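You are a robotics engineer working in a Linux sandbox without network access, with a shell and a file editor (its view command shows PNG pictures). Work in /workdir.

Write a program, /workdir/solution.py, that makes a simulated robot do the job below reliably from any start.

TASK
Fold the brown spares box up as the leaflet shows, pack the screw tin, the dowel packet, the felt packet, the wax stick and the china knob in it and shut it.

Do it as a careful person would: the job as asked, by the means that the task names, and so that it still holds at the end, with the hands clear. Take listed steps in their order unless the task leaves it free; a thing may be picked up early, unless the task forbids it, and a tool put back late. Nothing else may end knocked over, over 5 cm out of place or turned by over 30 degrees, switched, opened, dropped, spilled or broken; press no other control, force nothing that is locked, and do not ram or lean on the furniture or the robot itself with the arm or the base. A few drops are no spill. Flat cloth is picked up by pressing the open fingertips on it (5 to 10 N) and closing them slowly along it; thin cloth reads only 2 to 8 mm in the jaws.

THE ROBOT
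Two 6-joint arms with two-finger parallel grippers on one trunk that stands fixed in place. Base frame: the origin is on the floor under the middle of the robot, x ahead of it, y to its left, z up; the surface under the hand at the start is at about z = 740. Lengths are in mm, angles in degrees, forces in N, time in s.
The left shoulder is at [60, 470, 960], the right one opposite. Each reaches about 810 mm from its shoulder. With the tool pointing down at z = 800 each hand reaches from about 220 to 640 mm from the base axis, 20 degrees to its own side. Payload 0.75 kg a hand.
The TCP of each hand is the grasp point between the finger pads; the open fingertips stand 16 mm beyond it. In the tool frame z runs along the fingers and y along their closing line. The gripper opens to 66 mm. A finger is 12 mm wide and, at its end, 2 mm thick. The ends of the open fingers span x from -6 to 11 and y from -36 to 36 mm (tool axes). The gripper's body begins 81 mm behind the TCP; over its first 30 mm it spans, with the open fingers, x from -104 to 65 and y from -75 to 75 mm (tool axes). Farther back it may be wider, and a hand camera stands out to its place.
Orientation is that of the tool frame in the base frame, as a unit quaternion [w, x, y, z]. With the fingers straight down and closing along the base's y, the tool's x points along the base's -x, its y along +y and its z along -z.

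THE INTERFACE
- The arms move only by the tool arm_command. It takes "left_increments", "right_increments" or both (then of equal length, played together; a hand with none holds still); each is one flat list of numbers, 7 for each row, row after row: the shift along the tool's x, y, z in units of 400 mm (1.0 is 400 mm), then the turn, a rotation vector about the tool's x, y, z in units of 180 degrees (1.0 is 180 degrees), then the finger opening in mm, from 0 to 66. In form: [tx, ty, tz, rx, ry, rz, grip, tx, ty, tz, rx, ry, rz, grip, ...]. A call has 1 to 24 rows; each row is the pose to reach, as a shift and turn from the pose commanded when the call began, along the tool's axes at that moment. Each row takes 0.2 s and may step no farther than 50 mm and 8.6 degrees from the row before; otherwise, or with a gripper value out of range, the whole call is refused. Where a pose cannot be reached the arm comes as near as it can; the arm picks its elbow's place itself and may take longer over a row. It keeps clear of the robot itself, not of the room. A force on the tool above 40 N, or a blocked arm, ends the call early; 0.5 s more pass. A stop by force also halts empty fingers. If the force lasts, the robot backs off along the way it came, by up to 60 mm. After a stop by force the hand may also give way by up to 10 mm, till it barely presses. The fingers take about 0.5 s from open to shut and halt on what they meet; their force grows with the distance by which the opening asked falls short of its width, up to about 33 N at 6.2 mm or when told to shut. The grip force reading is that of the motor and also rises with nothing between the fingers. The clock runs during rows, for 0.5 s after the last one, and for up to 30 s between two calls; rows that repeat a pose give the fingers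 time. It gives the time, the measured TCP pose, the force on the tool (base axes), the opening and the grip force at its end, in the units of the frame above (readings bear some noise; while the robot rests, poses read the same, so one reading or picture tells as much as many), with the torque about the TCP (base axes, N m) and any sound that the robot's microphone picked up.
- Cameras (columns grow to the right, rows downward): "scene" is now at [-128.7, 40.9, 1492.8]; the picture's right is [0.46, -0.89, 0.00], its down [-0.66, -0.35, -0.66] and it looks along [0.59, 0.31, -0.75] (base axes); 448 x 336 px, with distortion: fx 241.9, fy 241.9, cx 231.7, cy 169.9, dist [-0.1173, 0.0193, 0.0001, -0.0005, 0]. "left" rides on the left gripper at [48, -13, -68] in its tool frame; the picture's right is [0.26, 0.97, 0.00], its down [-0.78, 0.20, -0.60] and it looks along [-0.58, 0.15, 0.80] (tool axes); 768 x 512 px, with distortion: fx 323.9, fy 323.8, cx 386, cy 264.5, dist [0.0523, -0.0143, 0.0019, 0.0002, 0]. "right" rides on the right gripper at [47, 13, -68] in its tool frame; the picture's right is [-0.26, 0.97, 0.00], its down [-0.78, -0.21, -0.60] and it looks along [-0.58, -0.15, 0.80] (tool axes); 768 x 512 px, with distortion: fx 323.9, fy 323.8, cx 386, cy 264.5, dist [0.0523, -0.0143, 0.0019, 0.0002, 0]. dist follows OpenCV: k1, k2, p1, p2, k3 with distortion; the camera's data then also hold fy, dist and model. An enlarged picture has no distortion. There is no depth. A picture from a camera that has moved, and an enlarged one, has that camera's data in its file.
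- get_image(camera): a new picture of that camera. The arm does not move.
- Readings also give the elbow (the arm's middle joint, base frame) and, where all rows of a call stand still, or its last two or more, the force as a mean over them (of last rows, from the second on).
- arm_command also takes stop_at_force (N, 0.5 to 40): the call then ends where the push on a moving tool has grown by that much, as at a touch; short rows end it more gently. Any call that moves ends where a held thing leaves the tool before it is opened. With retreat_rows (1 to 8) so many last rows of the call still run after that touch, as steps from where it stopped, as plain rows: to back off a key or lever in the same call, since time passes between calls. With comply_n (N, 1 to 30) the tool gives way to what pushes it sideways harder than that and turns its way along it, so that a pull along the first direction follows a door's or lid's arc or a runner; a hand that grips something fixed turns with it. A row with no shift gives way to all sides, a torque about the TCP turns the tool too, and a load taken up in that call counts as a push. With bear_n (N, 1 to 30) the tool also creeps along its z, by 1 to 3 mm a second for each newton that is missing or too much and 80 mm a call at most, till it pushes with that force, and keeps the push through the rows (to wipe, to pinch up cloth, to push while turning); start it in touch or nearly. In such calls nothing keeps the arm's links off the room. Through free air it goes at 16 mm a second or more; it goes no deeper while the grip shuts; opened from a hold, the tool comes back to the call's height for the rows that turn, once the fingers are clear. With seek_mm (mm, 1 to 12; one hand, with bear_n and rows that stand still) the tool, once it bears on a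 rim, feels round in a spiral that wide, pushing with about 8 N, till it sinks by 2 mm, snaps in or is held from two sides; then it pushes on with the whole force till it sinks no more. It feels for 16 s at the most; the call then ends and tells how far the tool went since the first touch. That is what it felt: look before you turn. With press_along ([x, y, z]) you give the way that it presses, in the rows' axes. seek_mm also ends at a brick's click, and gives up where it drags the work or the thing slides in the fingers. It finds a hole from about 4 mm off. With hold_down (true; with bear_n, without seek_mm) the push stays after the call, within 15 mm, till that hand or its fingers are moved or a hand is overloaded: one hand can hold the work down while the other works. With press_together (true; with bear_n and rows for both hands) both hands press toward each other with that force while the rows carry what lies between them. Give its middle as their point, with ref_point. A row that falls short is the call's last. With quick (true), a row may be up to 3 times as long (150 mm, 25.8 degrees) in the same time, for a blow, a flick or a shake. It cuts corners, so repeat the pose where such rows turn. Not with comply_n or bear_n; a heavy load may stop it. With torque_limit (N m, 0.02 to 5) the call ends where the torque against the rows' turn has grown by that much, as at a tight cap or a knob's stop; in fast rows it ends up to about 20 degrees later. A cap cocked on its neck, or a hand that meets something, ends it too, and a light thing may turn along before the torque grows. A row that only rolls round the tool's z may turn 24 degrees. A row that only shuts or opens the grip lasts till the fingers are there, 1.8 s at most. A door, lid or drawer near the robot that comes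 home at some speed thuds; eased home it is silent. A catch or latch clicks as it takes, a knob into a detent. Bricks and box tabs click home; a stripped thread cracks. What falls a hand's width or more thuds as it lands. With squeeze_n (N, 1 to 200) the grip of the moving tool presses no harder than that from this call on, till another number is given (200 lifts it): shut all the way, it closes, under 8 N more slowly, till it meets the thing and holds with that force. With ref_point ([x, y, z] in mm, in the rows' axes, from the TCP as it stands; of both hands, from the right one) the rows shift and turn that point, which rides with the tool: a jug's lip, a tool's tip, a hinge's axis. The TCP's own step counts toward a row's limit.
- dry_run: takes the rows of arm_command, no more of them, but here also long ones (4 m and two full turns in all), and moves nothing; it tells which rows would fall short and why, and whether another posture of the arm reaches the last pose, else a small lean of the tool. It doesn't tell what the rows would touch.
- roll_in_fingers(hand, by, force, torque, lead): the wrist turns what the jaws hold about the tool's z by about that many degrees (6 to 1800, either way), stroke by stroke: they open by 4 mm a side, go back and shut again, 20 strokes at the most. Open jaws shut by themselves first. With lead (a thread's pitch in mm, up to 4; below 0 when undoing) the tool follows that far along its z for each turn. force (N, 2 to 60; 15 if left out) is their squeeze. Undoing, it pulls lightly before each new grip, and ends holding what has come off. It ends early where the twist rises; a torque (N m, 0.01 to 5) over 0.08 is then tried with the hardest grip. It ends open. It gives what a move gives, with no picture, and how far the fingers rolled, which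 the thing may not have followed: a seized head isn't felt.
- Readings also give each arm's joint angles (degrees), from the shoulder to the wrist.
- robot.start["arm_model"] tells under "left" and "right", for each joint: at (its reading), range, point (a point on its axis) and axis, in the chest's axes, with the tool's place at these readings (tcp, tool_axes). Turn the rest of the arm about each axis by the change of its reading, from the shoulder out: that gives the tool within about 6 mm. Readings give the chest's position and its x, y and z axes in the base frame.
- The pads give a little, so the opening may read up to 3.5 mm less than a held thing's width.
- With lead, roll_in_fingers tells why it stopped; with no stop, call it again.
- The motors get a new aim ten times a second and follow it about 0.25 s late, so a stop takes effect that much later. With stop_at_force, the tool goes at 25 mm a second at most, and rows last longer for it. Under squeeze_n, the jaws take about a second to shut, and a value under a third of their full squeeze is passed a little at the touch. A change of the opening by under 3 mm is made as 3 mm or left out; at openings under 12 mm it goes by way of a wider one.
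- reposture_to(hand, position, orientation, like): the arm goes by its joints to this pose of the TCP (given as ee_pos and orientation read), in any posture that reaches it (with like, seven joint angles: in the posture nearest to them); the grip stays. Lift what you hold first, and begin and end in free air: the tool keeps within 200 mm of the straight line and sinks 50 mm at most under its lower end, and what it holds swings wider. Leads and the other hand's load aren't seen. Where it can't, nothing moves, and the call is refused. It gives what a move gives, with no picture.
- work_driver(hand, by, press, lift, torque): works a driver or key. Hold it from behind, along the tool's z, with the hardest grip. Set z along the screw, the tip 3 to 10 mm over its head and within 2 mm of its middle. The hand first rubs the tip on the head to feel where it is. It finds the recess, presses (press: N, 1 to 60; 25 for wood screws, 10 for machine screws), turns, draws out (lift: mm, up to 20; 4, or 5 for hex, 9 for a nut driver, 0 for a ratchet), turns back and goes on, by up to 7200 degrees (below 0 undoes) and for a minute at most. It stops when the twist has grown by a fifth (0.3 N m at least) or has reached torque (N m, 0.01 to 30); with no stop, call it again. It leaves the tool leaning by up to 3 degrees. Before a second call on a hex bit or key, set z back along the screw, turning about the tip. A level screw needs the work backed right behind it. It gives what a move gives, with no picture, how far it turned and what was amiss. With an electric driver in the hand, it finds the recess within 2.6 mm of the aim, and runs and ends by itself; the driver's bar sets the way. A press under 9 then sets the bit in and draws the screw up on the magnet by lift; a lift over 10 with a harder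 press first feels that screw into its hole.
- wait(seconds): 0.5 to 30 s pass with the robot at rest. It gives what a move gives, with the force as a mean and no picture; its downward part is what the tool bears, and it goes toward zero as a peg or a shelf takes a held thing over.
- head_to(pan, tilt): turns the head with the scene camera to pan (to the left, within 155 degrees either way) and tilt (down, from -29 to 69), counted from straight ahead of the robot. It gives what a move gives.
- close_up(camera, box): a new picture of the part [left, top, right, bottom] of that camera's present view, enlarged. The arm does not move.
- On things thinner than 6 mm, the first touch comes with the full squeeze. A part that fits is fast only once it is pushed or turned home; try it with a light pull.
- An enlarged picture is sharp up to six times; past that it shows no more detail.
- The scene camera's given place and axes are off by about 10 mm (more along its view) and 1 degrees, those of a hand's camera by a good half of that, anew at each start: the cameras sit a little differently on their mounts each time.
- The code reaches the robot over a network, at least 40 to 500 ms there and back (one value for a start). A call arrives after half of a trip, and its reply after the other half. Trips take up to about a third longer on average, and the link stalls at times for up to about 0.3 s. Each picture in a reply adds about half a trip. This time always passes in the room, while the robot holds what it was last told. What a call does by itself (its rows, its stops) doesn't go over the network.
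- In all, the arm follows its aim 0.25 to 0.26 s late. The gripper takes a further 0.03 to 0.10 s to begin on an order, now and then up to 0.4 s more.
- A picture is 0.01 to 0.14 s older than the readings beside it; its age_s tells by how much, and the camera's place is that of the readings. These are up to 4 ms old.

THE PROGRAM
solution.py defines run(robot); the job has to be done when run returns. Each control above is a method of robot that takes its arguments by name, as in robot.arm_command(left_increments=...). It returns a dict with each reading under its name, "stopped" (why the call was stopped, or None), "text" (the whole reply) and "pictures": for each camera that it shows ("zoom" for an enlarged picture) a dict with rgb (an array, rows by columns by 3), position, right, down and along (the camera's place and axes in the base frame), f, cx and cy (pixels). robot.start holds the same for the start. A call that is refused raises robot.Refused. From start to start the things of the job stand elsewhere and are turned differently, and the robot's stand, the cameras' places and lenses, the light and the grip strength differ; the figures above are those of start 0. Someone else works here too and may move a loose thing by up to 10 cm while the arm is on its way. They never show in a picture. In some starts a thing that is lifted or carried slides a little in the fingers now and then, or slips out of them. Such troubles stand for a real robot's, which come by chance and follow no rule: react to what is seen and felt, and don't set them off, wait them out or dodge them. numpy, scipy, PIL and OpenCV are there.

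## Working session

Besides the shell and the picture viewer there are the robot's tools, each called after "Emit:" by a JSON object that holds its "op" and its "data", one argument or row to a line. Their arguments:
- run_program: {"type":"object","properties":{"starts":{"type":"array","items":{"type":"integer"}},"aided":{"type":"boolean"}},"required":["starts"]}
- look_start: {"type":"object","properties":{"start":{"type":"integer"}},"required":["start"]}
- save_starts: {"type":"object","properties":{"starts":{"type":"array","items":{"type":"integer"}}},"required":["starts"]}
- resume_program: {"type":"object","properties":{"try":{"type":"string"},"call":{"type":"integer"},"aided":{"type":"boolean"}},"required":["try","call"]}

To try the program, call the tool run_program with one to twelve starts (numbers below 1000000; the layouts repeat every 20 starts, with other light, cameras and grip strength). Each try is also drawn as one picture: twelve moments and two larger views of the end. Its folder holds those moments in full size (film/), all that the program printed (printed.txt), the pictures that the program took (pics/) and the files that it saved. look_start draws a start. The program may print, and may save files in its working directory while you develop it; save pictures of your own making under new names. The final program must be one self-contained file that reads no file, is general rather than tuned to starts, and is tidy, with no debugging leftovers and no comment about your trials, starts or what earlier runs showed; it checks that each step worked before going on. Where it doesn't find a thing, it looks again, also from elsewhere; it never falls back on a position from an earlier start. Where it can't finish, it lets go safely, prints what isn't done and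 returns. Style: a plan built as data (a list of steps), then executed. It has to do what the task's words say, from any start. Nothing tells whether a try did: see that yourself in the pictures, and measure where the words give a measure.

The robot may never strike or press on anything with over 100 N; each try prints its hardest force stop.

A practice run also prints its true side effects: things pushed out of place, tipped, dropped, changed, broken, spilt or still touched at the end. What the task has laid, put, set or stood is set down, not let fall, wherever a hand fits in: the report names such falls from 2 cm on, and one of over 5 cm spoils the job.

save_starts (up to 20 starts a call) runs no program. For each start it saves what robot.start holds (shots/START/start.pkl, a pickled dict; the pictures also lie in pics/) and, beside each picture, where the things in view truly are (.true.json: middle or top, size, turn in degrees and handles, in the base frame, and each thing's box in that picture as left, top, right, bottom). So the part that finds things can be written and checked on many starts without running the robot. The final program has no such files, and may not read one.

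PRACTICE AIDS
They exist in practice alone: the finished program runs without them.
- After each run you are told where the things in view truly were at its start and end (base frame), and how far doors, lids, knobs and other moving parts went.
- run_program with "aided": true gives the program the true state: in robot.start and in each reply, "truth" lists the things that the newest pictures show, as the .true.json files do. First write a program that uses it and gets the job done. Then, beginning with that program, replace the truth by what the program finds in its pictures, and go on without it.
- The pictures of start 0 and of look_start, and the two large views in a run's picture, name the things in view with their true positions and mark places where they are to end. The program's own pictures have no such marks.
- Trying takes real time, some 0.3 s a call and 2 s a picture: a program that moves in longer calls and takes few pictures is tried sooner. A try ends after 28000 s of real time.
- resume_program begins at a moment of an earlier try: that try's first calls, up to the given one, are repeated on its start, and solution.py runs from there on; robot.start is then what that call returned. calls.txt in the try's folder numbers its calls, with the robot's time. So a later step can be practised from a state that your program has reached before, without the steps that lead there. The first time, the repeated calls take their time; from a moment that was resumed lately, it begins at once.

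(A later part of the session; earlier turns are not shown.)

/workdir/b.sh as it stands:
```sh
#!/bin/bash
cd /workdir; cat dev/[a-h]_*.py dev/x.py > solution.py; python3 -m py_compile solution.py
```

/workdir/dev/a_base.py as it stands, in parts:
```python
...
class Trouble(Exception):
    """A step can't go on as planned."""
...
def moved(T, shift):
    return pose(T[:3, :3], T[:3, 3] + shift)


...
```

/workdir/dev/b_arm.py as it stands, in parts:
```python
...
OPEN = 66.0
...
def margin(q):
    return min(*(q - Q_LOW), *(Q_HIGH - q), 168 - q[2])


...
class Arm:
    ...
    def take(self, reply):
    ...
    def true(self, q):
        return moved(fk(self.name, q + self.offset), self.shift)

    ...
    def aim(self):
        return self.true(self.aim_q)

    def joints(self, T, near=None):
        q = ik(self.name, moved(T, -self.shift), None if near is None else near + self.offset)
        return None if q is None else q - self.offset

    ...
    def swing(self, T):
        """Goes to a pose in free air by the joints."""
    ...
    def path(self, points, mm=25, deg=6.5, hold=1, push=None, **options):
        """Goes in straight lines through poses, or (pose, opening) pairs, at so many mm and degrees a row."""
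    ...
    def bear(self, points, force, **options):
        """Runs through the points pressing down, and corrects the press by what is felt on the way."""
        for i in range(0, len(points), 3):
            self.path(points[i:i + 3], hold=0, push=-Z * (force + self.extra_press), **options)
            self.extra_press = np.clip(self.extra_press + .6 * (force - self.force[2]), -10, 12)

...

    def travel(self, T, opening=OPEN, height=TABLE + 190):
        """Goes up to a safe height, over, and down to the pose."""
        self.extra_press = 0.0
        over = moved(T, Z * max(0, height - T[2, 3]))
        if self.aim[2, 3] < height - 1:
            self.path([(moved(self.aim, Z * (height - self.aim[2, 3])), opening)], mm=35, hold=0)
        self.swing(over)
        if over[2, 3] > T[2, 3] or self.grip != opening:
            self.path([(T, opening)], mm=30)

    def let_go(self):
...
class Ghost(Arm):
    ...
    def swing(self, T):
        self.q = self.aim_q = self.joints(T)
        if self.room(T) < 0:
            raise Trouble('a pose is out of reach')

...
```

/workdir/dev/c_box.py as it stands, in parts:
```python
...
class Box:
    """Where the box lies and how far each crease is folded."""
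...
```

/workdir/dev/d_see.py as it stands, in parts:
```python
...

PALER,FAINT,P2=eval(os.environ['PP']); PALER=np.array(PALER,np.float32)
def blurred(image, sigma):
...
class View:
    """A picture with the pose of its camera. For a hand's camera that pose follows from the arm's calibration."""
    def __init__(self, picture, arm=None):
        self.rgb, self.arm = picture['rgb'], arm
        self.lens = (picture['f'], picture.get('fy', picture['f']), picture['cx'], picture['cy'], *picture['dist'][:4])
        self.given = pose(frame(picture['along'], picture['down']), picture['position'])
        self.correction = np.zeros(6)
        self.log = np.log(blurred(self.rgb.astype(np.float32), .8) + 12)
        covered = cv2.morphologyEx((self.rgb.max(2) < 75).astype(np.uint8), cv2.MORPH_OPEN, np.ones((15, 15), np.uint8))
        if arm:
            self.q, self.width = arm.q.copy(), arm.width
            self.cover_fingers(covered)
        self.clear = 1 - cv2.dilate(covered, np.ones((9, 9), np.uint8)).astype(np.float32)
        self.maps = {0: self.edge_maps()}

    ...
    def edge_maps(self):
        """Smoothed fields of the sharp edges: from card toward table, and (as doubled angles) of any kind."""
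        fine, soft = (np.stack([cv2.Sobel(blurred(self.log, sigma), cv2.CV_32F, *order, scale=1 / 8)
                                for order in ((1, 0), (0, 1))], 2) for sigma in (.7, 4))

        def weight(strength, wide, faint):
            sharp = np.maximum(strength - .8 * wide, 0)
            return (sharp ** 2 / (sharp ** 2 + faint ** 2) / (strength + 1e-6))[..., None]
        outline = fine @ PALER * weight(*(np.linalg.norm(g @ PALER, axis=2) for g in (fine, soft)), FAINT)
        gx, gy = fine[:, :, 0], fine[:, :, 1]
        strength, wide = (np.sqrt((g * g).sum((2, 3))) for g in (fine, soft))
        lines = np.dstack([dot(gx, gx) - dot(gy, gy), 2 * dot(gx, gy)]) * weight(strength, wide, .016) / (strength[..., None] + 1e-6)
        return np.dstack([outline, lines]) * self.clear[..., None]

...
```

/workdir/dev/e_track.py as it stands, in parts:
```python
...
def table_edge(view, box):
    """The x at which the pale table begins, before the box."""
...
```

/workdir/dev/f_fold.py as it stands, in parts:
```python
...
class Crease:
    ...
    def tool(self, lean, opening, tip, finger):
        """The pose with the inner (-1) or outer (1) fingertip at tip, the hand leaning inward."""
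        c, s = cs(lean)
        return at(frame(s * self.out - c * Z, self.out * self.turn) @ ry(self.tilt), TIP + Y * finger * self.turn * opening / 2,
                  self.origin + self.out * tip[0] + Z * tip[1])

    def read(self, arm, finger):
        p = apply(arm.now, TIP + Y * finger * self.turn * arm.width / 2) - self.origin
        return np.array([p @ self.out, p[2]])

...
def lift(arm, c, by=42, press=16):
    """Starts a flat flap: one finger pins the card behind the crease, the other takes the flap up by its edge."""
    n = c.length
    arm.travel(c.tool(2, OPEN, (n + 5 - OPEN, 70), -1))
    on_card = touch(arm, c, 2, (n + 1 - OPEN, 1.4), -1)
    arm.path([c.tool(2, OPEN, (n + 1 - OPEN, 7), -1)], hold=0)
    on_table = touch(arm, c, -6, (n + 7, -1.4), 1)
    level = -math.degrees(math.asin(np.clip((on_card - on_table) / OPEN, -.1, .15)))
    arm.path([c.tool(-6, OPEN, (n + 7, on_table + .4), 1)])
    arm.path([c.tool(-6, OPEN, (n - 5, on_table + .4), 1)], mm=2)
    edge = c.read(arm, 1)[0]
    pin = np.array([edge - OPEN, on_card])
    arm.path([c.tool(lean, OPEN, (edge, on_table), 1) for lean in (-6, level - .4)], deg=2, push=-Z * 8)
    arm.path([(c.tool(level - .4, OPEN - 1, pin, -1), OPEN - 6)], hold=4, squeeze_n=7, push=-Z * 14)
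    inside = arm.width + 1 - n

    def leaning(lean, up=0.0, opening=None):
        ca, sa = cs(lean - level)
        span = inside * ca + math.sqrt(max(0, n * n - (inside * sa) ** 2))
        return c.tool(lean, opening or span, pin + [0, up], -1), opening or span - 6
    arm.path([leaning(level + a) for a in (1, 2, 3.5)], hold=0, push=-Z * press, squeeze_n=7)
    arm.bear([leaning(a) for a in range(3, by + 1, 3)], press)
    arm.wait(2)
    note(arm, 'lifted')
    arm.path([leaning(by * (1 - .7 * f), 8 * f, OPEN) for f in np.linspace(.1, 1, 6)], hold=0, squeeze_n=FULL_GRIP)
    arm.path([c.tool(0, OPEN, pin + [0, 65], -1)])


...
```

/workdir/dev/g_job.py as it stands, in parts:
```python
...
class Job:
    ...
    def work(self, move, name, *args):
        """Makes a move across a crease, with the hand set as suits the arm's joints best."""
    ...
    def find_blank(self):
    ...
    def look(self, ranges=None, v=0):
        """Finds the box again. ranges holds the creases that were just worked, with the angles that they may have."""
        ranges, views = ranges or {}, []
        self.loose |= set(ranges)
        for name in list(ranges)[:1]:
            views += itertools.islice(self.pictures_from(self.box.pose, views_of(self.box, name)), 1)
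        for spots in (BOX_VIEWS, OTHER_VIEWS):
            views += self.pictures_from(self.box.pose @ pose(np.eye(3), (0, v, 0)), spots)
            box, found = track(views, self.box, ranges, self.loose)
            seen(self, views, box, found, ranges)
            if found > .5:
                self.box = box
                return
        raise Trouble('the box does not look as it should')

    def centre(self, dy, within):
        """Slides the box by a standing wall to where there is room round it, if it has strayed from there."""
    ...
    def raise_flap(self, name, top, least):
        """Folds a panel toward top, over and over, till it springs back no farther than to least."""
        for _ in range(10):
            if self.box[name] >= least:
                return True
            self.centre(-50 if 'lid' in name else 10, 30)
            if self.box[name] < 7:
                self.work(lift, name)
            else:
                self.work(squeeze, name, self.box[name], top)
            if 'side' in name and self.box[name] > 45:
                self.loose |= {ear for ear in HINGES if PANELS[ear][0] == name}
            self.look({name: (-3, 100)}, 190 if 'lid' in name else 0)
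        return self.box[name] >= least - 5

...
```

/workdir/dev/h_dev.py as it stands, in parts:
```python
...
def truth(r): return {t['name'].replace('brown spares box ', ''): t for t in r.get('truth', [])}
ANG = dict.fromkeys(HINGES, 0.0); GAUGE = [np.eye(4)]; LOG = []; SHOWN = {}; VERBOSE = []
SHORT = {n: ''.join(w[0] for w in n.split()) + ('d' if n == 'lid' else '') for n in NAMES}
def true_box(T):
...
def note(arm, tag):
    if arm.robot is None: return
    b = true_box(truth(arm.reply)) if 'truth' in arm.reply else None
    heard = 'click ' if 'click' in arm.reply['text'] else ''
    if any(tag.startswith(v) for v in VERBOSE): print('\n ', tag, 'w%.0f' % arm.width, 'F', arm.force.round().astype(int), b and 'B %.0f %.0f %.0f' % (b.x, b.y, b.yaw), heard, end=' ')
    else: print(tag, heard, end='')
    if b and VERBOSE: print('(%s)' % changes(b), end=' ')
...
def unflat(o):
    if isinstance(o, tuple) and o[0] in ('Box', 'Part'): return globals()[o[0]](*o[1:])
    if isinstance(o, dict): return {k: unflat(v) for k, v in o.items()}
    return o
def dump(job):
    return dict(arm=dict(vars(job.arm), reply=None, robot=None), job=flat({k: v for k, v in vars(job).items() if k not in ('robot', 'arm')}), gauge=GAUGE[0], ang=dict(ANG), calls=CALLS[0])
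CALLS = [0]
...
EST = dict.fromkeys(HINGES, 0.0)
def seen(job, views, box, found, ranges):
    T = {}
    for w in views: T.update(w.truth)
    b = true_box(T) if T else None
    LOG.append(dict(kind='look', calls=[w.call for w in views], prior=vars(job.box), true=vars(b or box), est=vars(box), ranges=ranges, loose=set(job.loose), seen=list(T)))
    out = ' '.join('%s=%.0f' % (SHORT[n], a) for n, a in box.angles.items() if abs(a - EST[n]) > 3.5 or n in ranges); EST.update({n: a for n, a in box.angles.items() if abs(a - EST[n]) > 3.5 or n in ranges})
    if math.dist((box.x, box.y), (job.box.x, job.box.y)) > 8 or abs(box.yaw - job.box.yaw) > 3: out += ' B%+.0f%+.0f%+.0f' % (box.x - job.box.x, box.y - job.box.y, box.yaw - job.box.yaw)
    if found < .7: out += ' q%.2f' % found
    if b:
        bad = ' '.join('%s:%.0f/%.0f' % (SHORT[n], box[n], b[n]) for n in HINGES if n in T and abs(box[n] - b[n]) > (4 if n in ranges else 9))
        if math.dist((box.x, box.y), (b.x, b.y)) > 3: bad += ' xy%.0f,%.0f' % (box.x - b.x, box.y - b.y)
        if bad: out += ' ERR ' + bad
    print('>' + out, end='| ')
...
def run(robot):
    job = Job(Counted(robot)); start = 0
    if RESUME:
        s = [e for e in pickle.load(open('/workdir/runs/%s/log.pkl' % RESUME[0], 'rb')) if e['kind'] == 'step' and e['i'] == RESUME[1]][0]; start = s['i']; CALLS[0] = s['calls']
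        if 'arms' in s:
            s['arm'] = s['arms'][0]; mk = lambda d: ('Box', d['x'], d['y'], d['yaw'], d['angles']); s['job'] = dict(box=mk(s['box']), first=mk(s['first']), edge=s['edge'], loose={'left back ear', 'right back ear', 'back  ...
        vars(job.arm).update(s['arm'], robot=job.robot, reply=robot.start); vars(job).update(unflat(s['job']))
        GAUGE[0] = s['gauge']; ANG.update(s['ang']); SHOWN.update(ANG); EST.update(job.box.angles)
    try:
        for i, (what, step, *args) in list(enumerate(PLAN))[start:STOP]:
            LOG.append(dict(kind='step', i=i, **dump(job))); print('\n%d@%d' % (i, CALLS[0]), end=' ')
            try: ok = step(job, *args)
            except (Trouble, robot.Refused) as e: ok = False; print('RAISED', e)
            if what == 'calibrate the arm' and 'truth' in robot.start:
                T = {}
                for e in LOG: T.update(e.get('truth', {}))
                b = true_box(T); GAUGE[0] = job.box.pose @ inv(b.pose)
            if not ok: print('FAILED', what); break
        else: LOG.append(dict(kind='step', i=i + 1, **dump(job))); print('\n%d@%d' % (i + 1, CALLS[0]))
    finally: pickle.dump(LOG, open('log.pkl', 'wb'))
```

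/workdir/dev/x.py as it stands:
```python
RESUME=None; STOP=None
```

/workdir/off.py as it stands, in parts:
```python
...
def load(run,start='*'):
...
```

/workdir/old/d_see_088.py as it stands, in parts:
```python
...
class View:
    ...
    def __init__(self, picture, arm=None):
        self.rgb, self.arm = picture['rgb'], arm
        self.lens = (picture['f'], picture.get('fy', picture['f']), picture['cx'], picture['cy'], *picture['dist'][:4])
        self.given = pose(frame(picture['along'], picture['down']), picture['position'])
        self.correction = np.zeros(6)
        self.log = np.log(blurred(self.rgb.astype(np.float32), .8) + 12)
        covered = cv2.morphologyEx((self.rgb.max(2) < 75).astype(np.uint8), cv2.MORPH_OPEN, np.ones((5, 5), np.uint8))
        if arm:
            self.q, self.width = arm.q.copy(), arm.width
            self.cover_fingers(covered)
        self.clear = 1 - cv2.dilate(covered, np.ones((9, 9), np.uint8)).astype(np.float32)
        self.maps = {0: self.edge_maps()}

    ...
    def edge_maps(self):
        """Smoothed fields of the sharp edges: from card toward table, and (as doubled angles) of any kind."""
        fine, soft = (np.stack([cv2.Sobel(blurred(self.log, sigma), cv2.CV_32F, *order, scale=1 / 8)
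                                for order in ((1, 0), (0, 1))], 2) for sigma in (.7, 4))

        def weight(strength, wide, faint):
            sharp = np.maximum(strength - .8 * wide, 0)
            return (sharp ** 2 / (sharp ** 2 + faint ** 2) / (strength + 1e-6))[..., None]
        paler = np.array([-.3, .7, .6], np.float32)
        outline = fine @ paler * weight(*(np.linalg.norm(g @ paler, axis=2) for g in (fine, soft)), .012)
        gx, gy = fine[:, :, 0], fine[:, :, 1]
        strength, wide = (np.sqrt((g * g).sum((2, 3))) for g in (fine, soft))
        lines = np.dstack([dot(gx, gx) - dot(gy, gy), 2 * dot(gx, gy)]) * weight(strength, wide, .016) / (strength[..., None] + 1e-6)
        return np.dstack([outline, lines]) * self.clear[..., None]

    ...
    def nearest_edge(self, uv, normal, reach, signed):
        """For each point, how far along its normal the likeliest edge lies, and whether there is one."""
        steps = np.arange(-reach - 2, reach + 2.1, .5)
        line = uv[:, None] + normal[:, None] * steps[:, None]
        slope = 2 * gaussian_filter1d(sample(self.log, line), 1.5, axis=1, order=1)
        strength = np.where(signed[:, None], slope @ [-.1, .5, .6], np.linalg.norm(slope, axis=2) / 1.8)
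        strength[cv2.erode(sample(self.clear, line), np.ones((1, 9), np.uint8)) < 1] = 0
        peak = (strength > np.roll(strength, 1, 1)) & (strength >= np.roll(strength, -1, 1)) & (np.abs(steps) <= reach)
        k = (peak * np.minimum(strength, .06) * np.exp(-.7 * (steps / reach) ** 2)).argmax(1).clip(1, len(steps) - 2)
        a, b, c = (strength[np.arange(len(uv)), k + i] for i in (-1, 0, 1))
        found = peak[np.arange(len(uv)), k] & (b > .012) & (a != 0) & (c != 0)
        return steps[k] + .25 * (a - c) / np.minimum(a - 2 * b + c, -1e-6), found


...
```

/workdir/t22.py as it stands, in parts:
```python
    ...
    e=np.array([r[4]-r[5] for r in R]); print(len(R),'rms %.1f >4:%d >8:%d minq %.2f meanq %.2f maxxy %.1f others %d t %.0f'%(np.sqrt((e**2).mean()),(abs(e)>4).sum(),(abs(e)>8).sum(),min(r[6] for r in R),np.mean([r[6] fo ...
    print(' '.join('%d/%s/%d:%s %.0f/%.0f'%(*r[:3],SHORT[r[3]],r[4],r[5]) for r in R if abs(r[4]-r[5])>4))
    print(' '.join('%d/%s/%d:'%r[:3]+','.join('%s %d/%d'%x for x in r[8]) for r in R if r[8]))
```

```bash
cd /workdir && python3 - <<'E'
s=open('dev/d_see.py').read()
s=s.replace("""        outline = fine @ PALER * weight(*(np.linalg.norm(g @ PALER, axis=2) for g in (fine, soft)), FAINT)
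""","""        outline = sum(share * fine @ colour * weight(*(np.linalg.norm(g @ colour, axis=2) for g in (fine, soft)), faint)
                      for share, colour, faint in ((SH, PALER, .012), (1 - SH, YELLOWER, FAINT)))
""")
s=s.replace("PALER,FAINT,P2=eval(os.environ['PP']); PALER=np.array(PALER,np.float32)","PALER=np.float32([-.3,.7,.6]); SH,YELLOWER,FAINT,P2=eval(os.environ['PP']); YELLOWER=np.float32(YELLOWER)")
open('dev/d_see.py','w').write(s)
E
sed -i "s/if abs(r\[4\]-r\[5\])>4))/if abs(r[4]-r[5])>4 or r[7]>3))/" t22.py
for pp in ".25,[-1,.7,.3],.004,[-2.5,1.8,1.0]" "0,[-1,.72,.38],.004,[-2.5,1.8,1.0]" ".25,[-1,1,0],.004,[-2.5,2.3,.5]"; do echo $pp; PP="$pp" OMP_NUM_THREADS=1 python3 t22.py 86; done
```

```text
.25,[-1,.7,.3],.004,[-2.5,1.8,1.0]
111 rms 7.3 >4:7 >8:6 minq 0.68 meanq 0.88 maxxy 1.7 others 11 t 96
86/16/21:fw 31/37 86/16/26:iw 66/109 86/16/27:iw 66/109 86/16/28:iw 67/97 88/16/24:fw 48/56 88/7/11:ls 57/24 88/7/13:ls 0/10
86/16/20:lfe 93/82 86/16/22:rfe 94/75 86/16/23:lfe 107/90 86/16/24:lfe 101/90,rfe 101/88 86/16/25:lfe 101/90 86/16/26:wt 86/70 86/16/27:wt 85/70 88/16/24:wt 85/72 88/16/25:lfe 106/90 88/16/28:iw 67/95
0,[-1,.72,.38],.004,[-2.5,1.8,1.0]
111 rms 6.5 >4:5 >8:4 minq 0.68 meanq 0.88 maxxy 1.7 others 11 t 98
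86/16/21:fw 32/37 86/16/26:iw 66/109 86/16/27:iw 66/109 86/16/28:iw 67/97 88/16/24:fw 48/56
86/16/20:lfe 93/82 86/16/22:rfe 91/75 86/16/23:lfe 110/90 86/16/24:lfe 101/90,rfe 101/88 86/16/25:lfe 101/90 86/16/26:wt 86/70 86/16/27:wt 85/70 88/16/24:wt 85/72 88/16/25:lfe 106/90 88/16/28:iw 67/95
.25,[-1,1,0],.004,[-2.5,2.3,.5]
111 rms 7.2 >4:6 >8:4 minq 0.50 meanq 0.88 maxxy 6.6 others 13 t 99
86/16/21:fw 31/37 86/16/26:iw 66/109 86/16/27:iw 66/109 86/16/28:iw 67/97 86/7/14:lbe 84/86 88/16/24:fw 48/56 88/7/11:ls 57/24
86/16/20:lfe 93/82 86/16/22:lfe 94/82,rfe 95/75 86/16/23:lfe 107/90 86/16/24:lfe 101/90,rfe 101/88 86/16/25:lfe 101/90 86/16/26:wt 86/70 86/16/27:wt 85/70 86/18/11:lfe -45/-8 88/16/24:wt 84/72 88/16/25:lfe 106/90 88/16/28:iw 67/95
```

```bash
cd /workdir && cp old/d_see_088.py dev/d_see.py && python3 - <<'E'
s=open('dev/d_see.py').read()
s=s.replace("np.ones((5, 5), np.uint8))\n        if arm","np.ones((15, 15), np.uint8))\n        if arm")
s=s.replace("""        paler = np.array([-.3, .7, .6], np.float32)
        outline = fine @ paler * weight(*(np.linalg.norm(g @ paler, axis=2) for g in (fine, soft)), .012)
""","""        less_brown = np.float32([-1, .72, .38])
        outline = fine @ less_brown * weight(*(np.linalg.norm(g @ less_brown, axis=2) for g in (fine, soft)), .004)
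""")
s=s.replace("slope @ [-.1, .5, .6]","slope @ [-2.5, 1.8, 1]")
open('dev/d_see.py','w').write(s)
E
cat > t23.py <<'E'
from off import *
for s in range(20):
    st=pickle.load(open(f'shots/{s}/start.pkl','rb')); v=View(st['pictures']['scene']); b,q=find_blank(v)
    T=json.load(open(glob.glob(f'shots/{s}/pics/*scene.true.json')[0])); T=T if isinstance(T,list) else T.get('things',T)
    t=[x for x in T if x['name']=='brown spares box'][0]
    print(s,'%.0f %.0f %.0f q%.2f'%(b.x-t['centre'][0],b.y-t['centre'][1],b.yaw-t['yaw'],q),'edge %.0f'%table_edge(v,b),end=' | ')
E
python3 t23.py; echo; head -c 600 runs/088_start7/calls.txt; echo; sed -n 220,246p runs/088_start7/calls.txt | cut -c1-250; cat calls.sh
```

```text
0 -14 -18 0 q0.86 edge 259 | 1 12 5 -0 q0.99 edge 277 | 2 11 1 -0 q0.99 edge 277 | 3 2 -2 -0 q1.00 edge 269 | 4 5 5 1 q0.99 edge 272 | 5 6 6 0 q0.96 edge 274 | 6 14 -38 1 q0.84 edge 282 | 7 -8 11 0 q0.77 edge 261 | 8 -13 5 0 q0.55 edge 209 | 9 13 -2 0 q0.66 edge 241 | 10 -13 2 0 q1.00 edge 255 | 11 -7 7 -0 q0.88 edge 260 | 12 15 24 0 q0.90 edge 281 | 13 -16 10 1 q0.98 edge 251 | 14 -7 -22 -1 q0.93 edge 264 | 15 10 25 -0 q0.85 edge 277 | 16 3 16 -0 q0.99 edge 269 | 17 -7 22 -1 q0.99 edge 212 | 18 6 2 0 q0.99 edge 275 | 19 15 16 -1 q0.99 edge 281 | 
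1 2.8 s reposture_to
2 5.3 s reposture_to
3 6.4 s wait
4 6.5 s get_image
5 8.0 s wait
6 9.9 s arm_command
7 11.0 s wait
8 11.2 s get_image
9 12.6 s wait
10 14.4 s arm_command
11 15.6 s wait
12 15.7 s get_image
13 17.1 s wait
14 18.8 s arm_command
15 20.8 s reposture_to
16 22.0 s wait
17 22.1 s get_image
18 23.6 s wait
19 26.0 s reposture_to
20 27.2 s wait
21 27.4 s get_image
22 28.7 s wait
23 29.9 s arm_command
24 32.2 s reposture_to
25 33.3 s wait
26 33.5 s get_image
27 34.9 s wait
28 36.5 s reposture_to
29 37.7 s wait
30 37.9 s get_image
31 39.3 s wait
32 42.0 s reposture_to
33 43.2 s wait
3
220 340.6 s wait
221 345.1 s reposture_to
222 346.7 s arm_command
223 348.0 s arm_command
224 349.6 s arm_command
225 350.5 s arm_command
226 351.6 s arm_command
227 353.2 s arm_command
228 354.3 s arm_command
229 356.4 s arm_command
230 357.6 s arm_command
231 359.3 s arm_command
232 361.1 s arm_command
233 362.3 s arm_command
234 363.7 s arm_command
235 365.0 s arm_command
236 366.8 s arm_command
237 367.8 s arm_command
238 370.5 s wait
239 372.4 s arm_command
240 373.9 s arm_command
241 375.1 s arm_command
242 377.1 s reposture_to
243 378.3 s wait
244 378.5 s get_image
245 379.9 s wait
246 380.8 s arm_command
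#!/bin/bash
# numbers of the calls just before each look of a run
cd /workdir; d=${1:-$(ls -d runs/* | sort | tail -1)}; echo $d; awk '/get_image/{n++; if(n%2) printf "%d ", $1-1}' $d/calls.txt; echo
```

```bash
cd /workdir && python3 - <<'E'
s=open('dev/h_dev.py').read()
s=s.replace("ranges=ranges, loose=set(job.loose), seen=list(T)))","ranges=ranges, loose=set(job.loose), seen=list(T), state=dump(job)))")
s=s.replace("""        GAUGE[0] = s['gauge']; ANG.update(s['ang']); SHOWN.update(ANG); EST.update(job.box.angles)
""","""        GAUGE[0] = s['gauge']; ANG.update(s['ang'])
        if len(RESUME) > 2:
            k = [e for e in pickle.load(open('/workdir/runs/%s/log.pkl' % RESUME[0], 'rb')) if e['kind'] == 'look'][RESUME[2]]; d = k['est']
            if 'state' in k: vars(job).update(unflat(k['state']['job']))
            job.box = Box(d['x'], d['y'], d['yaw'], d['angles']); job.loose = k['loose']; ANG.update(k['true']['angles']); CALLS[0] = k['calls'][-1] + 1
            job.arm.take(robot.start); job.arm.aim_q = job.arm.q; job.arm.grip = OPEN; job.arm.swing(job.arm.aim)
        SHOWN.update(ANG); EST.update(job.box.angles)
""")
s=s.replace("""    heard = 'click '""","""    if tag.startswith('.') and not any(tag.startswith(v) for v in VERBOSE): return
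    heard = 'click '""")
s=s.replace("def seen(job, views, box, found, ranges):\n","LOOKS = [0]\ndef seen(job, views, box, found, ranges):\n    LOOKS[0] += 1\n    if MAXLOOK and LOOKS[0] > MAXLOOK: raise Trouble('stop')\n")
s=s.replace("VERBOSE = []\n","VERBOSE = []; MAXLOOK = 0\n")
open('dev/h_dev.py','w').write(s)
s=open('dev/f_fold.py').read()
s=s.replace("""    edge = c.read(arm, 1)[0]
    pin""","""    edge = c.read(arm, 1)[0]
    note(arm, '.card%.1f table%.1f level%.1f edge%.1f z%.1f' % (on_card, on_table, level, edge - n, c.read(arm, 1)[1]))
    pin""")
s=s.replace("""    inside = arm.width + 1 - n
""","""    inside = arm.width + 1 - n
    note(arm, '.closed in%s out%s' % (c.read(arm, -1), c.read(arm, 1) - [n, 0]))
""")
s=s.replace("""    arm.bear([leaning(a) for a in range(3, by + 1, 3)], press)
""","""    note(arm, '.leant in%s out%s' % (c.read(arm, -1), c.read(arm, 1) - [n, 0]))
    arm.bear([leaning(a) for a in range(3, by + 1, 3)], press)
""")
open('dev/f_fold.py','w').write(s)
s=open('dev/b_arm.py').read()
s=s.replace("""            self.extra_press = np.clip(""","""            note(self, '.bear')
            self.extra_press = np.clip(""")
open('dev/b_arm.py','w').write(s)
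E
echo "RESUME=('088_start7',2,4); STOP=3; VERBOSE=['.','lifted']; MAXLOOK=2" > dev/x.py; ./b.sh
```

```text
(no output)
```

Emit:
{"op": "resume_program", "data": {
  "try": "088_start7",
  "call": 220,
  "aided": true
}}

```text
start 7: the program ran to its end; ended at 502 s after 115 calls; force stops 0; side effects: none; picture: runs/089_start7/film.png
truly, at the start (base frame, mm): brown spares box middle [423.0, 401.0, 741.0], turned 30.0 degrees; screw tin middle [457.0, 99.0, 753.0], turned -93.0 degrees; brown spares box inside top [423.0, 403.0, 743.0], turned 30.0 degrees; dowel packet middle [363.0, 80.0, 753.0], turned -87.0 degrees; felt packet middle [450.0, 15.0, 752.0], turned -101.0 degrees; wax stick middle [357.0, -36.0, 752.0], turned -98.0 degrees; china knob middle [447.0, -63.0, 756.0], turned -93.0 degrees; brown spares box back wall middle [369.0, 496.0, 741.0], turned to -0.0 degrees (shut 90.0, open 0.0); brown spares box left back ear middle [262.0, 432.0, 741.0], turned to 0.0 degrees (shut 90.0, open 0.0); brown spares box left side middle [316.0, 339.0, 741.0], turned to 0.0 degrees (shut 90.0, open 0.0); brown spares box right back ear middle [477.0, 556.0, 741.0], turned to 0.0 degrees (shut 90.0, open 0.0); brown spares box right side middle [531.0, 463.0, 741.0], turned to -0.0 degrees (shut 90.0, open 0.0); brown spares box lid middle [317.0, 586.0, 741.0], turned to -0.0 degrees (shut 90.0, open 0.0); brown spares box front wall middle [478.0, 306.0, 741.0], turned to -0.0 degrees (shut 90.0, open 0.0); brown spares box left lid wing middle [217.0, 532.0, 741.0], turned to 0.0 degrees (shut 90.0, open 0.0); brown spares box left front ear middle [370.0, 246.0, 741.0], turned to -0.0 degrees (shut 90.0, open 0.0)
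truly, at the end (base frame, mm): brown spares box middle [427.0, 405.0, 742.0], turned -1.0 degrees; screw tin middle [457.0, 99.0, 753.0], turned -93.0 degrees; brown spares box inside top [427.0, 407.0, 743.0], turned -1.0 degrees; dowel packet middle [363.0, 80.0, 753.0], turned -87.0 degrees; felt packet middle [450.0, 15.0, 752.0], turned -101.0 degrees; wax stick middle [357.0, -36.0, 752.0], turned -98.0 degrees; china knob middle [447.0, -63.0, 756.0], turned -93.0 degrees; brown spares box right front ear middle [527.0, 296.0, 769.0], turned to -6.4 degrees (shut 90.0, open 0.0); brown spares box wall top middle [424.0, 265.0, 742.0], turned to -0.0 degrees (shut 90.0, open 0.0); brown spares box front wall middle [424.0, 296.0, 742.0], turned to 0.0 degrees (shut 90.0, open 0.0); brown spares box inner wall middle [423.0, 235.0, 742.0], turned to 0.0 degrees (shut 90.0, open 0.0); brown spares box right side middle [526.0, 403.0, 769.0], turned to 84.3 degrees (shut 90.0, open 0.0); brown spares box left front ear middle [300.0, 301.0, 742.0], turned to 0.0 degrees (shut 90.0, open 0.0); brown spares box left side middle [303.0, 408.0, 742.0], turned to 0.3 degrees (shut 90.0, open 0.0); brown spares box right back ear middle [532.0, 511.0, 769.0], turned to -6.4 degrees (shut 90.0, open 0.0); brown spares box back wall middle [429.0, 515.0, 742.0], turned to -0.0 degrees (shut 90.0, open 0.0)
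truly, parts that move: brown spares box back wall turns from 90 (shut) to 0 (open) degrees: -0 at the start, -0 to -0 on the way, -0 at the end; brown spares box left back ear turns from 90 (shut) to 0 (open) degrees: 0 at the start, 0 to 0 on the way, 0 at the end; brown spares box left side turns from 90 (shut) to 0 (open) degrees: 0 at the start, 0 to 0.3 on the way, 0.3 at the end; brown spares box right back ear turns from 90 (shut) to 0 (open) degrees: 0 at the start, -20.4 to 0 on the way, -6.4 at the end; brown spares box right side turns from 90 (shut) to 0 (open) degrees: -0 at the start, -0 to 144.2 on the way, 84.3 at the end; brown spares box lid turns from 90 (shut) to 0 (open) degrees: -0 at the start, -0 to -0 on the way, -0 at the end; brown spares box front wall turns from 90 (shut) to 0 (open) degrees: -0 at the start, -0 to 0.1 on the way, 0 at the end; brown spares box left lid wing turns from 90 (shut) to 0 (open) degrees: 0 at the start, 0 to 0.3 on the way, 0.3 at the end

2@221 
  .card2.3 table-2.6 level-4.2 edge7.5 z-3.1 w66 F [-22  -4  13] B 438 420 0  () 
  .closed in[-1.5  2.4] out[ 7.6 -2.7] w65 F [-4  0 14] B 437 420 0  () 
  .leant in[1.  2.5] out[4.  1.3] w58 F [-1  0 12] B 435 419 -0  () 
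  .bear w58 F [-1  1 10] B 434 419 -0  () 
  .bear w58 F [-2  0 15] B 434 419 -0  () 
  .bear w57 F [-2 -1 14] B 434 419 -0  () 
  .bear w56 F [-5  1 20] B 435 419 -0  () 
  .bear w56 F [-6  0 19] B 435 419 -0  () 
  lifted w56 F [-7  0 20] B 435 419 -0  () >ls=0| 
  .card2.4 table-3.0 level-4.7 edge7.1 z-2.7 w66 F [-24  -2  16] B 438 419 0  () 
  .closed in[-1.6  2.3] out[ 7.4 -3.3] w65 F [-4  1 18] B 437 419 0  () 
  .leant in[0.1 2.4] out[5.3 0.9] w60 F [ 1  0 11] B 435 419 -0  () 
  .bear w60 F [-2  0 12] B 435 419 -0  () 
  .bear w60 F [-1 -1 15] B 435 419 -0  () 
  .bear w59 F [-3 -1 18] B 435 419 -0  () 
  .bear w54 F [-4  0 16] B 434 419 -0  () 
  .bear w54 F [-5 -2 16] B 434 419 -0  () 
  lifted w54 F [-4  0 17] B 434 419 -0  () >ls=1| 
  .card2.4 table-3.2 level-4.9 edge5.9 z-3.2 w66 F [-20  -2  12] B 436 419 -0  () 
  .closed in[-4.1  2.2] out[ 6.3 -3.9] w66 F [-1  0 19] B 436 419 0  () 
  .leant in[-1.6  2.4] out[5.9 0.6] w63 F [ 1  0 10] B 434 418 -0  () 
  .bear w61 F [ 0  1 11] B 433 418 -0  () 
  .bear w60 F [-2  0 13] B 433 418 -0  () 
  .bear w60 F [-2  0 18] B 433 418 -0  () 
  .bear w56 F [-3  0 20] B 433 418 -0  () 
  .bear w56 F [-4  1 16] B 433 418 -0  () 
  lifted w56 F [-5 -2 16] B 433 418 -0  () RAISED stop
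FAILED raise the sides
```

```bash
cd /workdir && python3 - <<'E'
s=open('dev/f_fold.py').read()
s=s.replace("""    arm.path([c.tool(-6, OPEN, (n - 5, on_table + .4), 1)], mm=2)
    edge = c.read(arm, 1)[0]
    note(arm, '.card%.1f table%.1f level%.1f edge%.1f z%.1f' % (on_card, on_table, level, edge - n, c.read(arm, 1)[1]))
""","""    for ease in np.arange(.4, 4, .6):
        arm.path([c.tool(-6, OPEN, (n - 5, on_table + ease), 1)], mm=2)
        edge = c.read(arm, 1)[0]
        note(arm, '.card%.1f table%.1f level%.1f edge%.1f z%.1f' % (on_card, on_table, level, edge - n, c.read(arm, 1)[1]))
        if edge < n:
            break
    note(arm, 'e%.1f/%.0f' % (ease, edge - n))
""")
open('dev/f_fold.py','w').write(s)
s=open('dev/b_arm.py').read()
s=s.replace("""        over = moved(T, Z * max(0, height - T[2, 3]))
        if self.aim[2, 3] < height - 1:
            self.path([(moved(self.aim, Z * (height - self.aim[2, 3])), opening)], mm=35, hold=0)
        self.swing(over)
        if over[2, 3] > T[2, 3] or self.grip != opening:
            self.path([(T, opening)], mm=30)
""","""        up, over = self.above(self.aim, height, self.aim_q), self.above(T, height, None)
        if up[2, 3] > self.aim[2, 3] + 1:
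            self.path([(up, opening)], mm=35, hold=0)
        self.swing(over)
        if over[2, 3] > T[2, 3] or self.grip != opening:
            self.path([(T, opening)], mm=30)
""")
s=s.replace("""    def travel(self""","""    def above(self, T, height, q):
        \"\"\"The pose straight over T at that height, or as high as the joints allow.\"\"\"
        while T[2, 3] < height - 1:
            higher = moved(T, Z * min(10, height - T[2, 3]))
            ahead = self.joints(higher, q)
            if ahead is None or margin(ahead) < 1:
                break
            T, q = higher, ahead
        return T

    def travel(self""")
open('dev/b_arm.py','w').write(s)
s=open('dev/g_job.py').read()
s=s.replace("self.look({name: (-3, 100)}, 190","self.look({name: (-3, min(100, 42 + 1.5 * self.box[name]))}, 190")
open('dev/g_job.py','w').write(s)
E
grep -n "" runs/088_start0/calls.txt | tail -8; grep -n "" runs/088_start16/calls.txt | tail -8;  grep -n "" runs/088_start18/calls.txt | tail -12; ./b.sh
```

```text
267:267 394.7 s arm_command
268:268 398.3 s arm_command
269:269 399.9 s arm_command
270:270 401.2 s arm_command
271:271 403.0 s reposture_to
272:272 404.1 s wait
273:273 404.3 s get_image
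274:274 405.7 s wait
1249:1249 2027.7 s arm_command
1250:1250 2030.3 s arm_command
1251:1251 2032.0 s arm_command
1252:1252 2033.4 s arm_command
1253:1253 2035.5 s reposture_to
1254:1254 2036.7 s wait
1255:1255 2036.9 s get_image
1256:1256 2038.5 s wait
150:150 193.6 s arm_command
151:151 194.7 s arm_command
152:152 195.7 s arm_command
153:153 196.8 s arm_command
154:154 198.0 s arm_command
155:155 198.8 s arm_command
156:156 200.0 s arm_command
157:157 201.1 s arm_command
158:158 202.8 s arm_command
159:159 205.3 s wait
160:160 206.2 s arm_command
161:161 209.7 s arm_command
```

Emit:
{"op": "resume_program", "data": {
  "try": "088_start7",
  "call": 220,
  "aided": true
}}

```text
start 7: the program ran to its end; ended at 518 s after 130 calls; force stops 0; side effects: none; picture: runs/090_start7/film.png
truly, at the start (base frame, mm): brown spares box middle [423.0, 401.0, 741.0], turned 30.0 degrees; screw tin middle [457.0, 99.0, 753.0], turned -93.0 degrees; brown spares box inside top [423.0, 403.0, 743.0], turned 30.0 degrees; dowel packet middle [363.0, 80.0, 753.0], turned -87.0 degrees; felt packet middle [450.0, 15.0, 752.0], turned -101.0 degrees; wax stick middle [357.0, -36.0, 752.0], turned -98.0 degrees; china knob middle [447.0, -63.0, 756.0], turned -93.0 degrees; brown spares box back wall middle [369.0, 496.0, 741.0], turned to -0.0 degrees (shut 90.0, open 0.0); brown spares box left back ear middle [262.0, 432.0, 741.0], turned to 0.0 degrees (shut 90.0, open 0.0); brown spares box left side middle [316.0, 339.0, 741.0], turned to 0.0 degrees (shut 90.0, open 0.0); brown spares box right back ear middle [477.0, 556.0, 741.0], turned to 0.0 degrees (shut 90.0, open 0.0); brown spares box right side middle [531.0, 463.0, 741.0],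 turned to -0.0 degrees (shut 90.0, open 0.0); brown spares box lid middle [317.0, 586.0, 741.0], turned to -0.0 degrees (shut 90.0, open 0.0); brown spares box front wall middle [478.0, 306.0, 741.0], turned to -0.0 degrees (shut 90.0, open 0.0); brown spares box left lid wing middle [217.0, 532.0, 741.0], turned to 0.0 degrees (shut 90.0, open 0.0); brown spares box left front ear middle [370.0, 246.0, 741.0], turned to -0.0 degrees (shut 90.0, open 0.0)
truly, at the end (base frame, mm): brown spares box middle [425.0, 405.0, 742.0], turned -1.0 degrees; screw tin middle [457.0, 99.0, 753.0], turned -93.0 degrees; brown spares box inside top [425.0, 407.0, 743.0], turned -1.0 degrees; dowel packet middle [363.0, 80.0, 753.0], turned -87.0 degrees; felt packet middle [450.0, 15.0, 752.0], turned -101.0 degrees; wax stick middle [357.0, -36.0, 752.0], turned -98.0 degrees; china knob middle [447.0, -63.0, 756.0], turned -93.0 degrees; brown spares box right front ear middle [525.0, 296.0, 769.0], turned to -6.4 degrees (shut 90.0, open 0.0); brown spares box wall top middle [422.0, 265.0, 742.0], turned to -0.0 degrees (shut 90.0, open 0.0); brown spares box front wall middle [423.0, 296.0, 742.0], turned to 0.0 degrees (shut 90.0, open 0.0); brown spares box inner wall middle [421.0, 235.0, 742.0], turned to 0.0 degrees (shut 90.0, open 0.0); brown spares box right side middle [525.0, 403.0, 769.0], turned to 84.3 degrees (shut 90.0, open 0.0); brown spares box left front ear middle [299.0, 301.0, 742.0], turned to 0.0 degrees (shut 90.0, open 0.0); brown spares box left side middle [301.0, 408.0, 742.0], turned to 0.3 degrees (shut 90.0, open 0.0); brown spares box right back ear middle [530.0, 510.0, 769.0], turned to -6.4 degrees (shut 90.0, open 0.0); brown spares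 box back wall middle [428.0, 515.0, 741.0], turned to -0.0 degrees (shut 90.0, open 0.0)
truly, parts that move: brown spares box back wall turns from 90 (shut) to 0 (open) degrees: -0 at the start, -0 to -0 on the way, -0 at the end; brown spares box left back ear turns from 90 (shut) to 0 (open) degrees: 0 at the start, 0 to 0 on the way, 0 at the end; brown spares box left side turns from 90 (shut) to 0 (open) degrees: 0 at the start, 0 to 0.3 on the way, 0.3 at the end; brown spares box right back ear turns from 90 (shut) to 0 (open) degrees: 0 at the start, -6.5 to 0 on the way, -6.4 at the end; brown spares box right side turns from 90 (shut) to 0 (open) degrees: -0 at the start, -0 to 84.6 on the way, 84.3 at the end; brown spares box lid turns from 90 (shut) to 0 (open) degrees: -0 at the start, -0 to -0 on the way, 0 at the end; brown spares box front wall turns from 90 (shut) to 0 (open) degrees: -0 at the start, -0 to -0 on the way, 0 at the end; brown spares box left lid wing turns from 90 (shut) to 0 (open) degrees: 0 at the start, 0 to 0.3 on the way, 0.3 at the end
2.5 level-4.2 edge7.7 z-2.4 w66 F [-18  -6  -8] B 439 420 0  () 
  .card2.3 table-2.5 level-4.2 edge7.7 z-2.3 w66 F [-19  -5  -9] B 439 420 0  () 
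  .card2.3 table-2.5 level-4.2 edge7.7 z-2.2 w66 F [-17  -5 -10] B 439 420 0  () e3.4/8 () 
  .closed in[-1.1  2.4] out[ 7.6 -2.5] w64 F [-2  1 13] B 437 420 0  () 
  .leant in[0.9 2.2] out[5.2 1. ] w60 F [2 0 9] B 435 420 -0  () 
  .bear w59 F [-4  1 15] B 435 420 -0  () 
  .bear w58 F [-2  1 16] B 435 420 -0  () 
  .bear w58 F [-4  0 16] B 435 420 -0  () 
  .bear w58 F [-5  0 18] B 435 420 -0  () 
  .bear w57 F [-6  0 15] B 435 420 -0  () 
  lifted w57 F [-7  1 15] B 435 420 -0  () >ls=1| 
  .card2.5 table-2.9 level-4.7 edge6.8 z-2.9 w66 F [-24  -3  15] B 437 420 0  () 
  .card2.5 table-2.9 level-4.7 edge6.7 z-3.1 w66 F [-24  -5   4] B 437 420 0  () 
  .card2.5 table-2.9 level-4.7 edge6.8 z-2.9 w66 F [-21  -4   3] B 437 420 0  () 
  .card2.5 table-2.9 level-4.7 edge6.8 z-2.7 w66 F [-21  -5  -2] B 437 420 0  () 
  .card2.5 table-2.9 level-4.7 edge6.9 z-2.6 w66 F [-19  -5  -6] B 437 420 0  () 
  .card2.5 table-2.9 level-4.7 edge7.0 z-2.6 w66 F [-18  -4  -9] B 437 420 0  () e3.4/7 () 
  .closed in[-2.5  2.3] out[ 7.  -3.4] w65 F [ 0  1 15] B 436 420 0  () 
  .leant in[0.7 2.4] out[6.3 0.9] w61 F [ 0  2 12] B 433 419 -0  () 
  .bear w60 F [-2 -1 11] B 433 419 -0  () 
  .bear w60 F [-3 -1 15] B 433 419 -0  () 
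  .bear w59 F [-3 -2 16] B 433 419 -0  () 
  .bear w56 F [-4 -2 18] B 433 419 -0  () 
  .bear w56 F [-5  1 18] B 433 419 -0  () 
  lifted w55 F [-5  1 18] B 433 419 -0  () >ls=0| 
  .card2.3 table-3.7 level-5.2 edge4.5 z-3.5 w66 F [-21  -3  17] B 435 418 -0  () 
  .card2.3 table-3.7 level-5.2 edge4.5 z-3.3 w66 F [-19  -2   6] B 435 418 -0  () 
  .card2.3 table-3.7 level-5.2 edge4.6 z-3.2 w66 F [-19  -3   0] B 435 418 -0  () 
  .card2.3 table-3.7 level-5.2 edge4.6 z-3.2 w66 F [-19  -3  -2] B 435 418 -0  () 
  .card2.3 table-3.7 level-5.2 edge4.7 z-3.1 w66 F [-16  -6  -4] B 435 419 -0  () 
  .card2.3 table-3.7 level-5.2 edge4.7 z-3.0 w66 F [-15  -4  -7] B 435 419 -0  () e3.4/5 () 
  .closed in[-5.1  2.2] out[ 4.5 -4. ] w65 F [-6  2 21] B 434 418 -0  () 
  .leant in[-2.8  2.5] out[3.5 0.4] w62 F [ 0  1 12] B 432 418 -0  () 
  .bear w61 F [-1  1 13] B 432 418 -0  () 
  .bear w58 F [-1 -2 14] B 432 418 -1  () 
  .bear w57 F [-2 -1 13] B 432 418 -1  () 
  .bear w56 F [-4  0 19] B 432 418 -1  () 
  .bear w56 F [-4 -1 18] B 432 418 -1  () 
  lifted w56 F [-4  0 19] B 432 418 -1  () RAISED stop
FAILED raise the sides
```

```bash
cd /workdir && python3 - <<'E'
s=open('dev/f_fold.py').read()
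a=s.index("    for ease in np.arange"); b=s.index("    pin = np.array([edge - OPEN")
s=s[:a]+"""    arm.path([c.tool(-6, OPEN, (n - 5, on_table + .4), 1)], mm=2)
    edge = c.read(arm, 1)[0]
    note(arm, 'e%.0f' % (edge - n))
"""+s[b:]
open('dev/f_fold.py','w').write(s)
s=open('dev/g_job.py').read()
s=s.replace("""            self.centre(-50 if 'lid' in name else 10, 30)
            if self.box[name] < 7:
                self.work(lift, name)
""","""            self.centre(-50 if 'lid' in name else 10, 12 if self.box[name] < 7 and 'left' in name else 30)
            if self.box[name] < 7:
                self.work(lift, name)
""")
s=s.replace("for name in list(ranges)[:1]:\n","for name in list(ranges)[:'back wall' not in ranges]:\n")
open('dev/g_job.py','w').write(s)
E
echo "RESUME=None; STOP=None" > dev/x.py; ./b.sh
```

```text
(no output)
```

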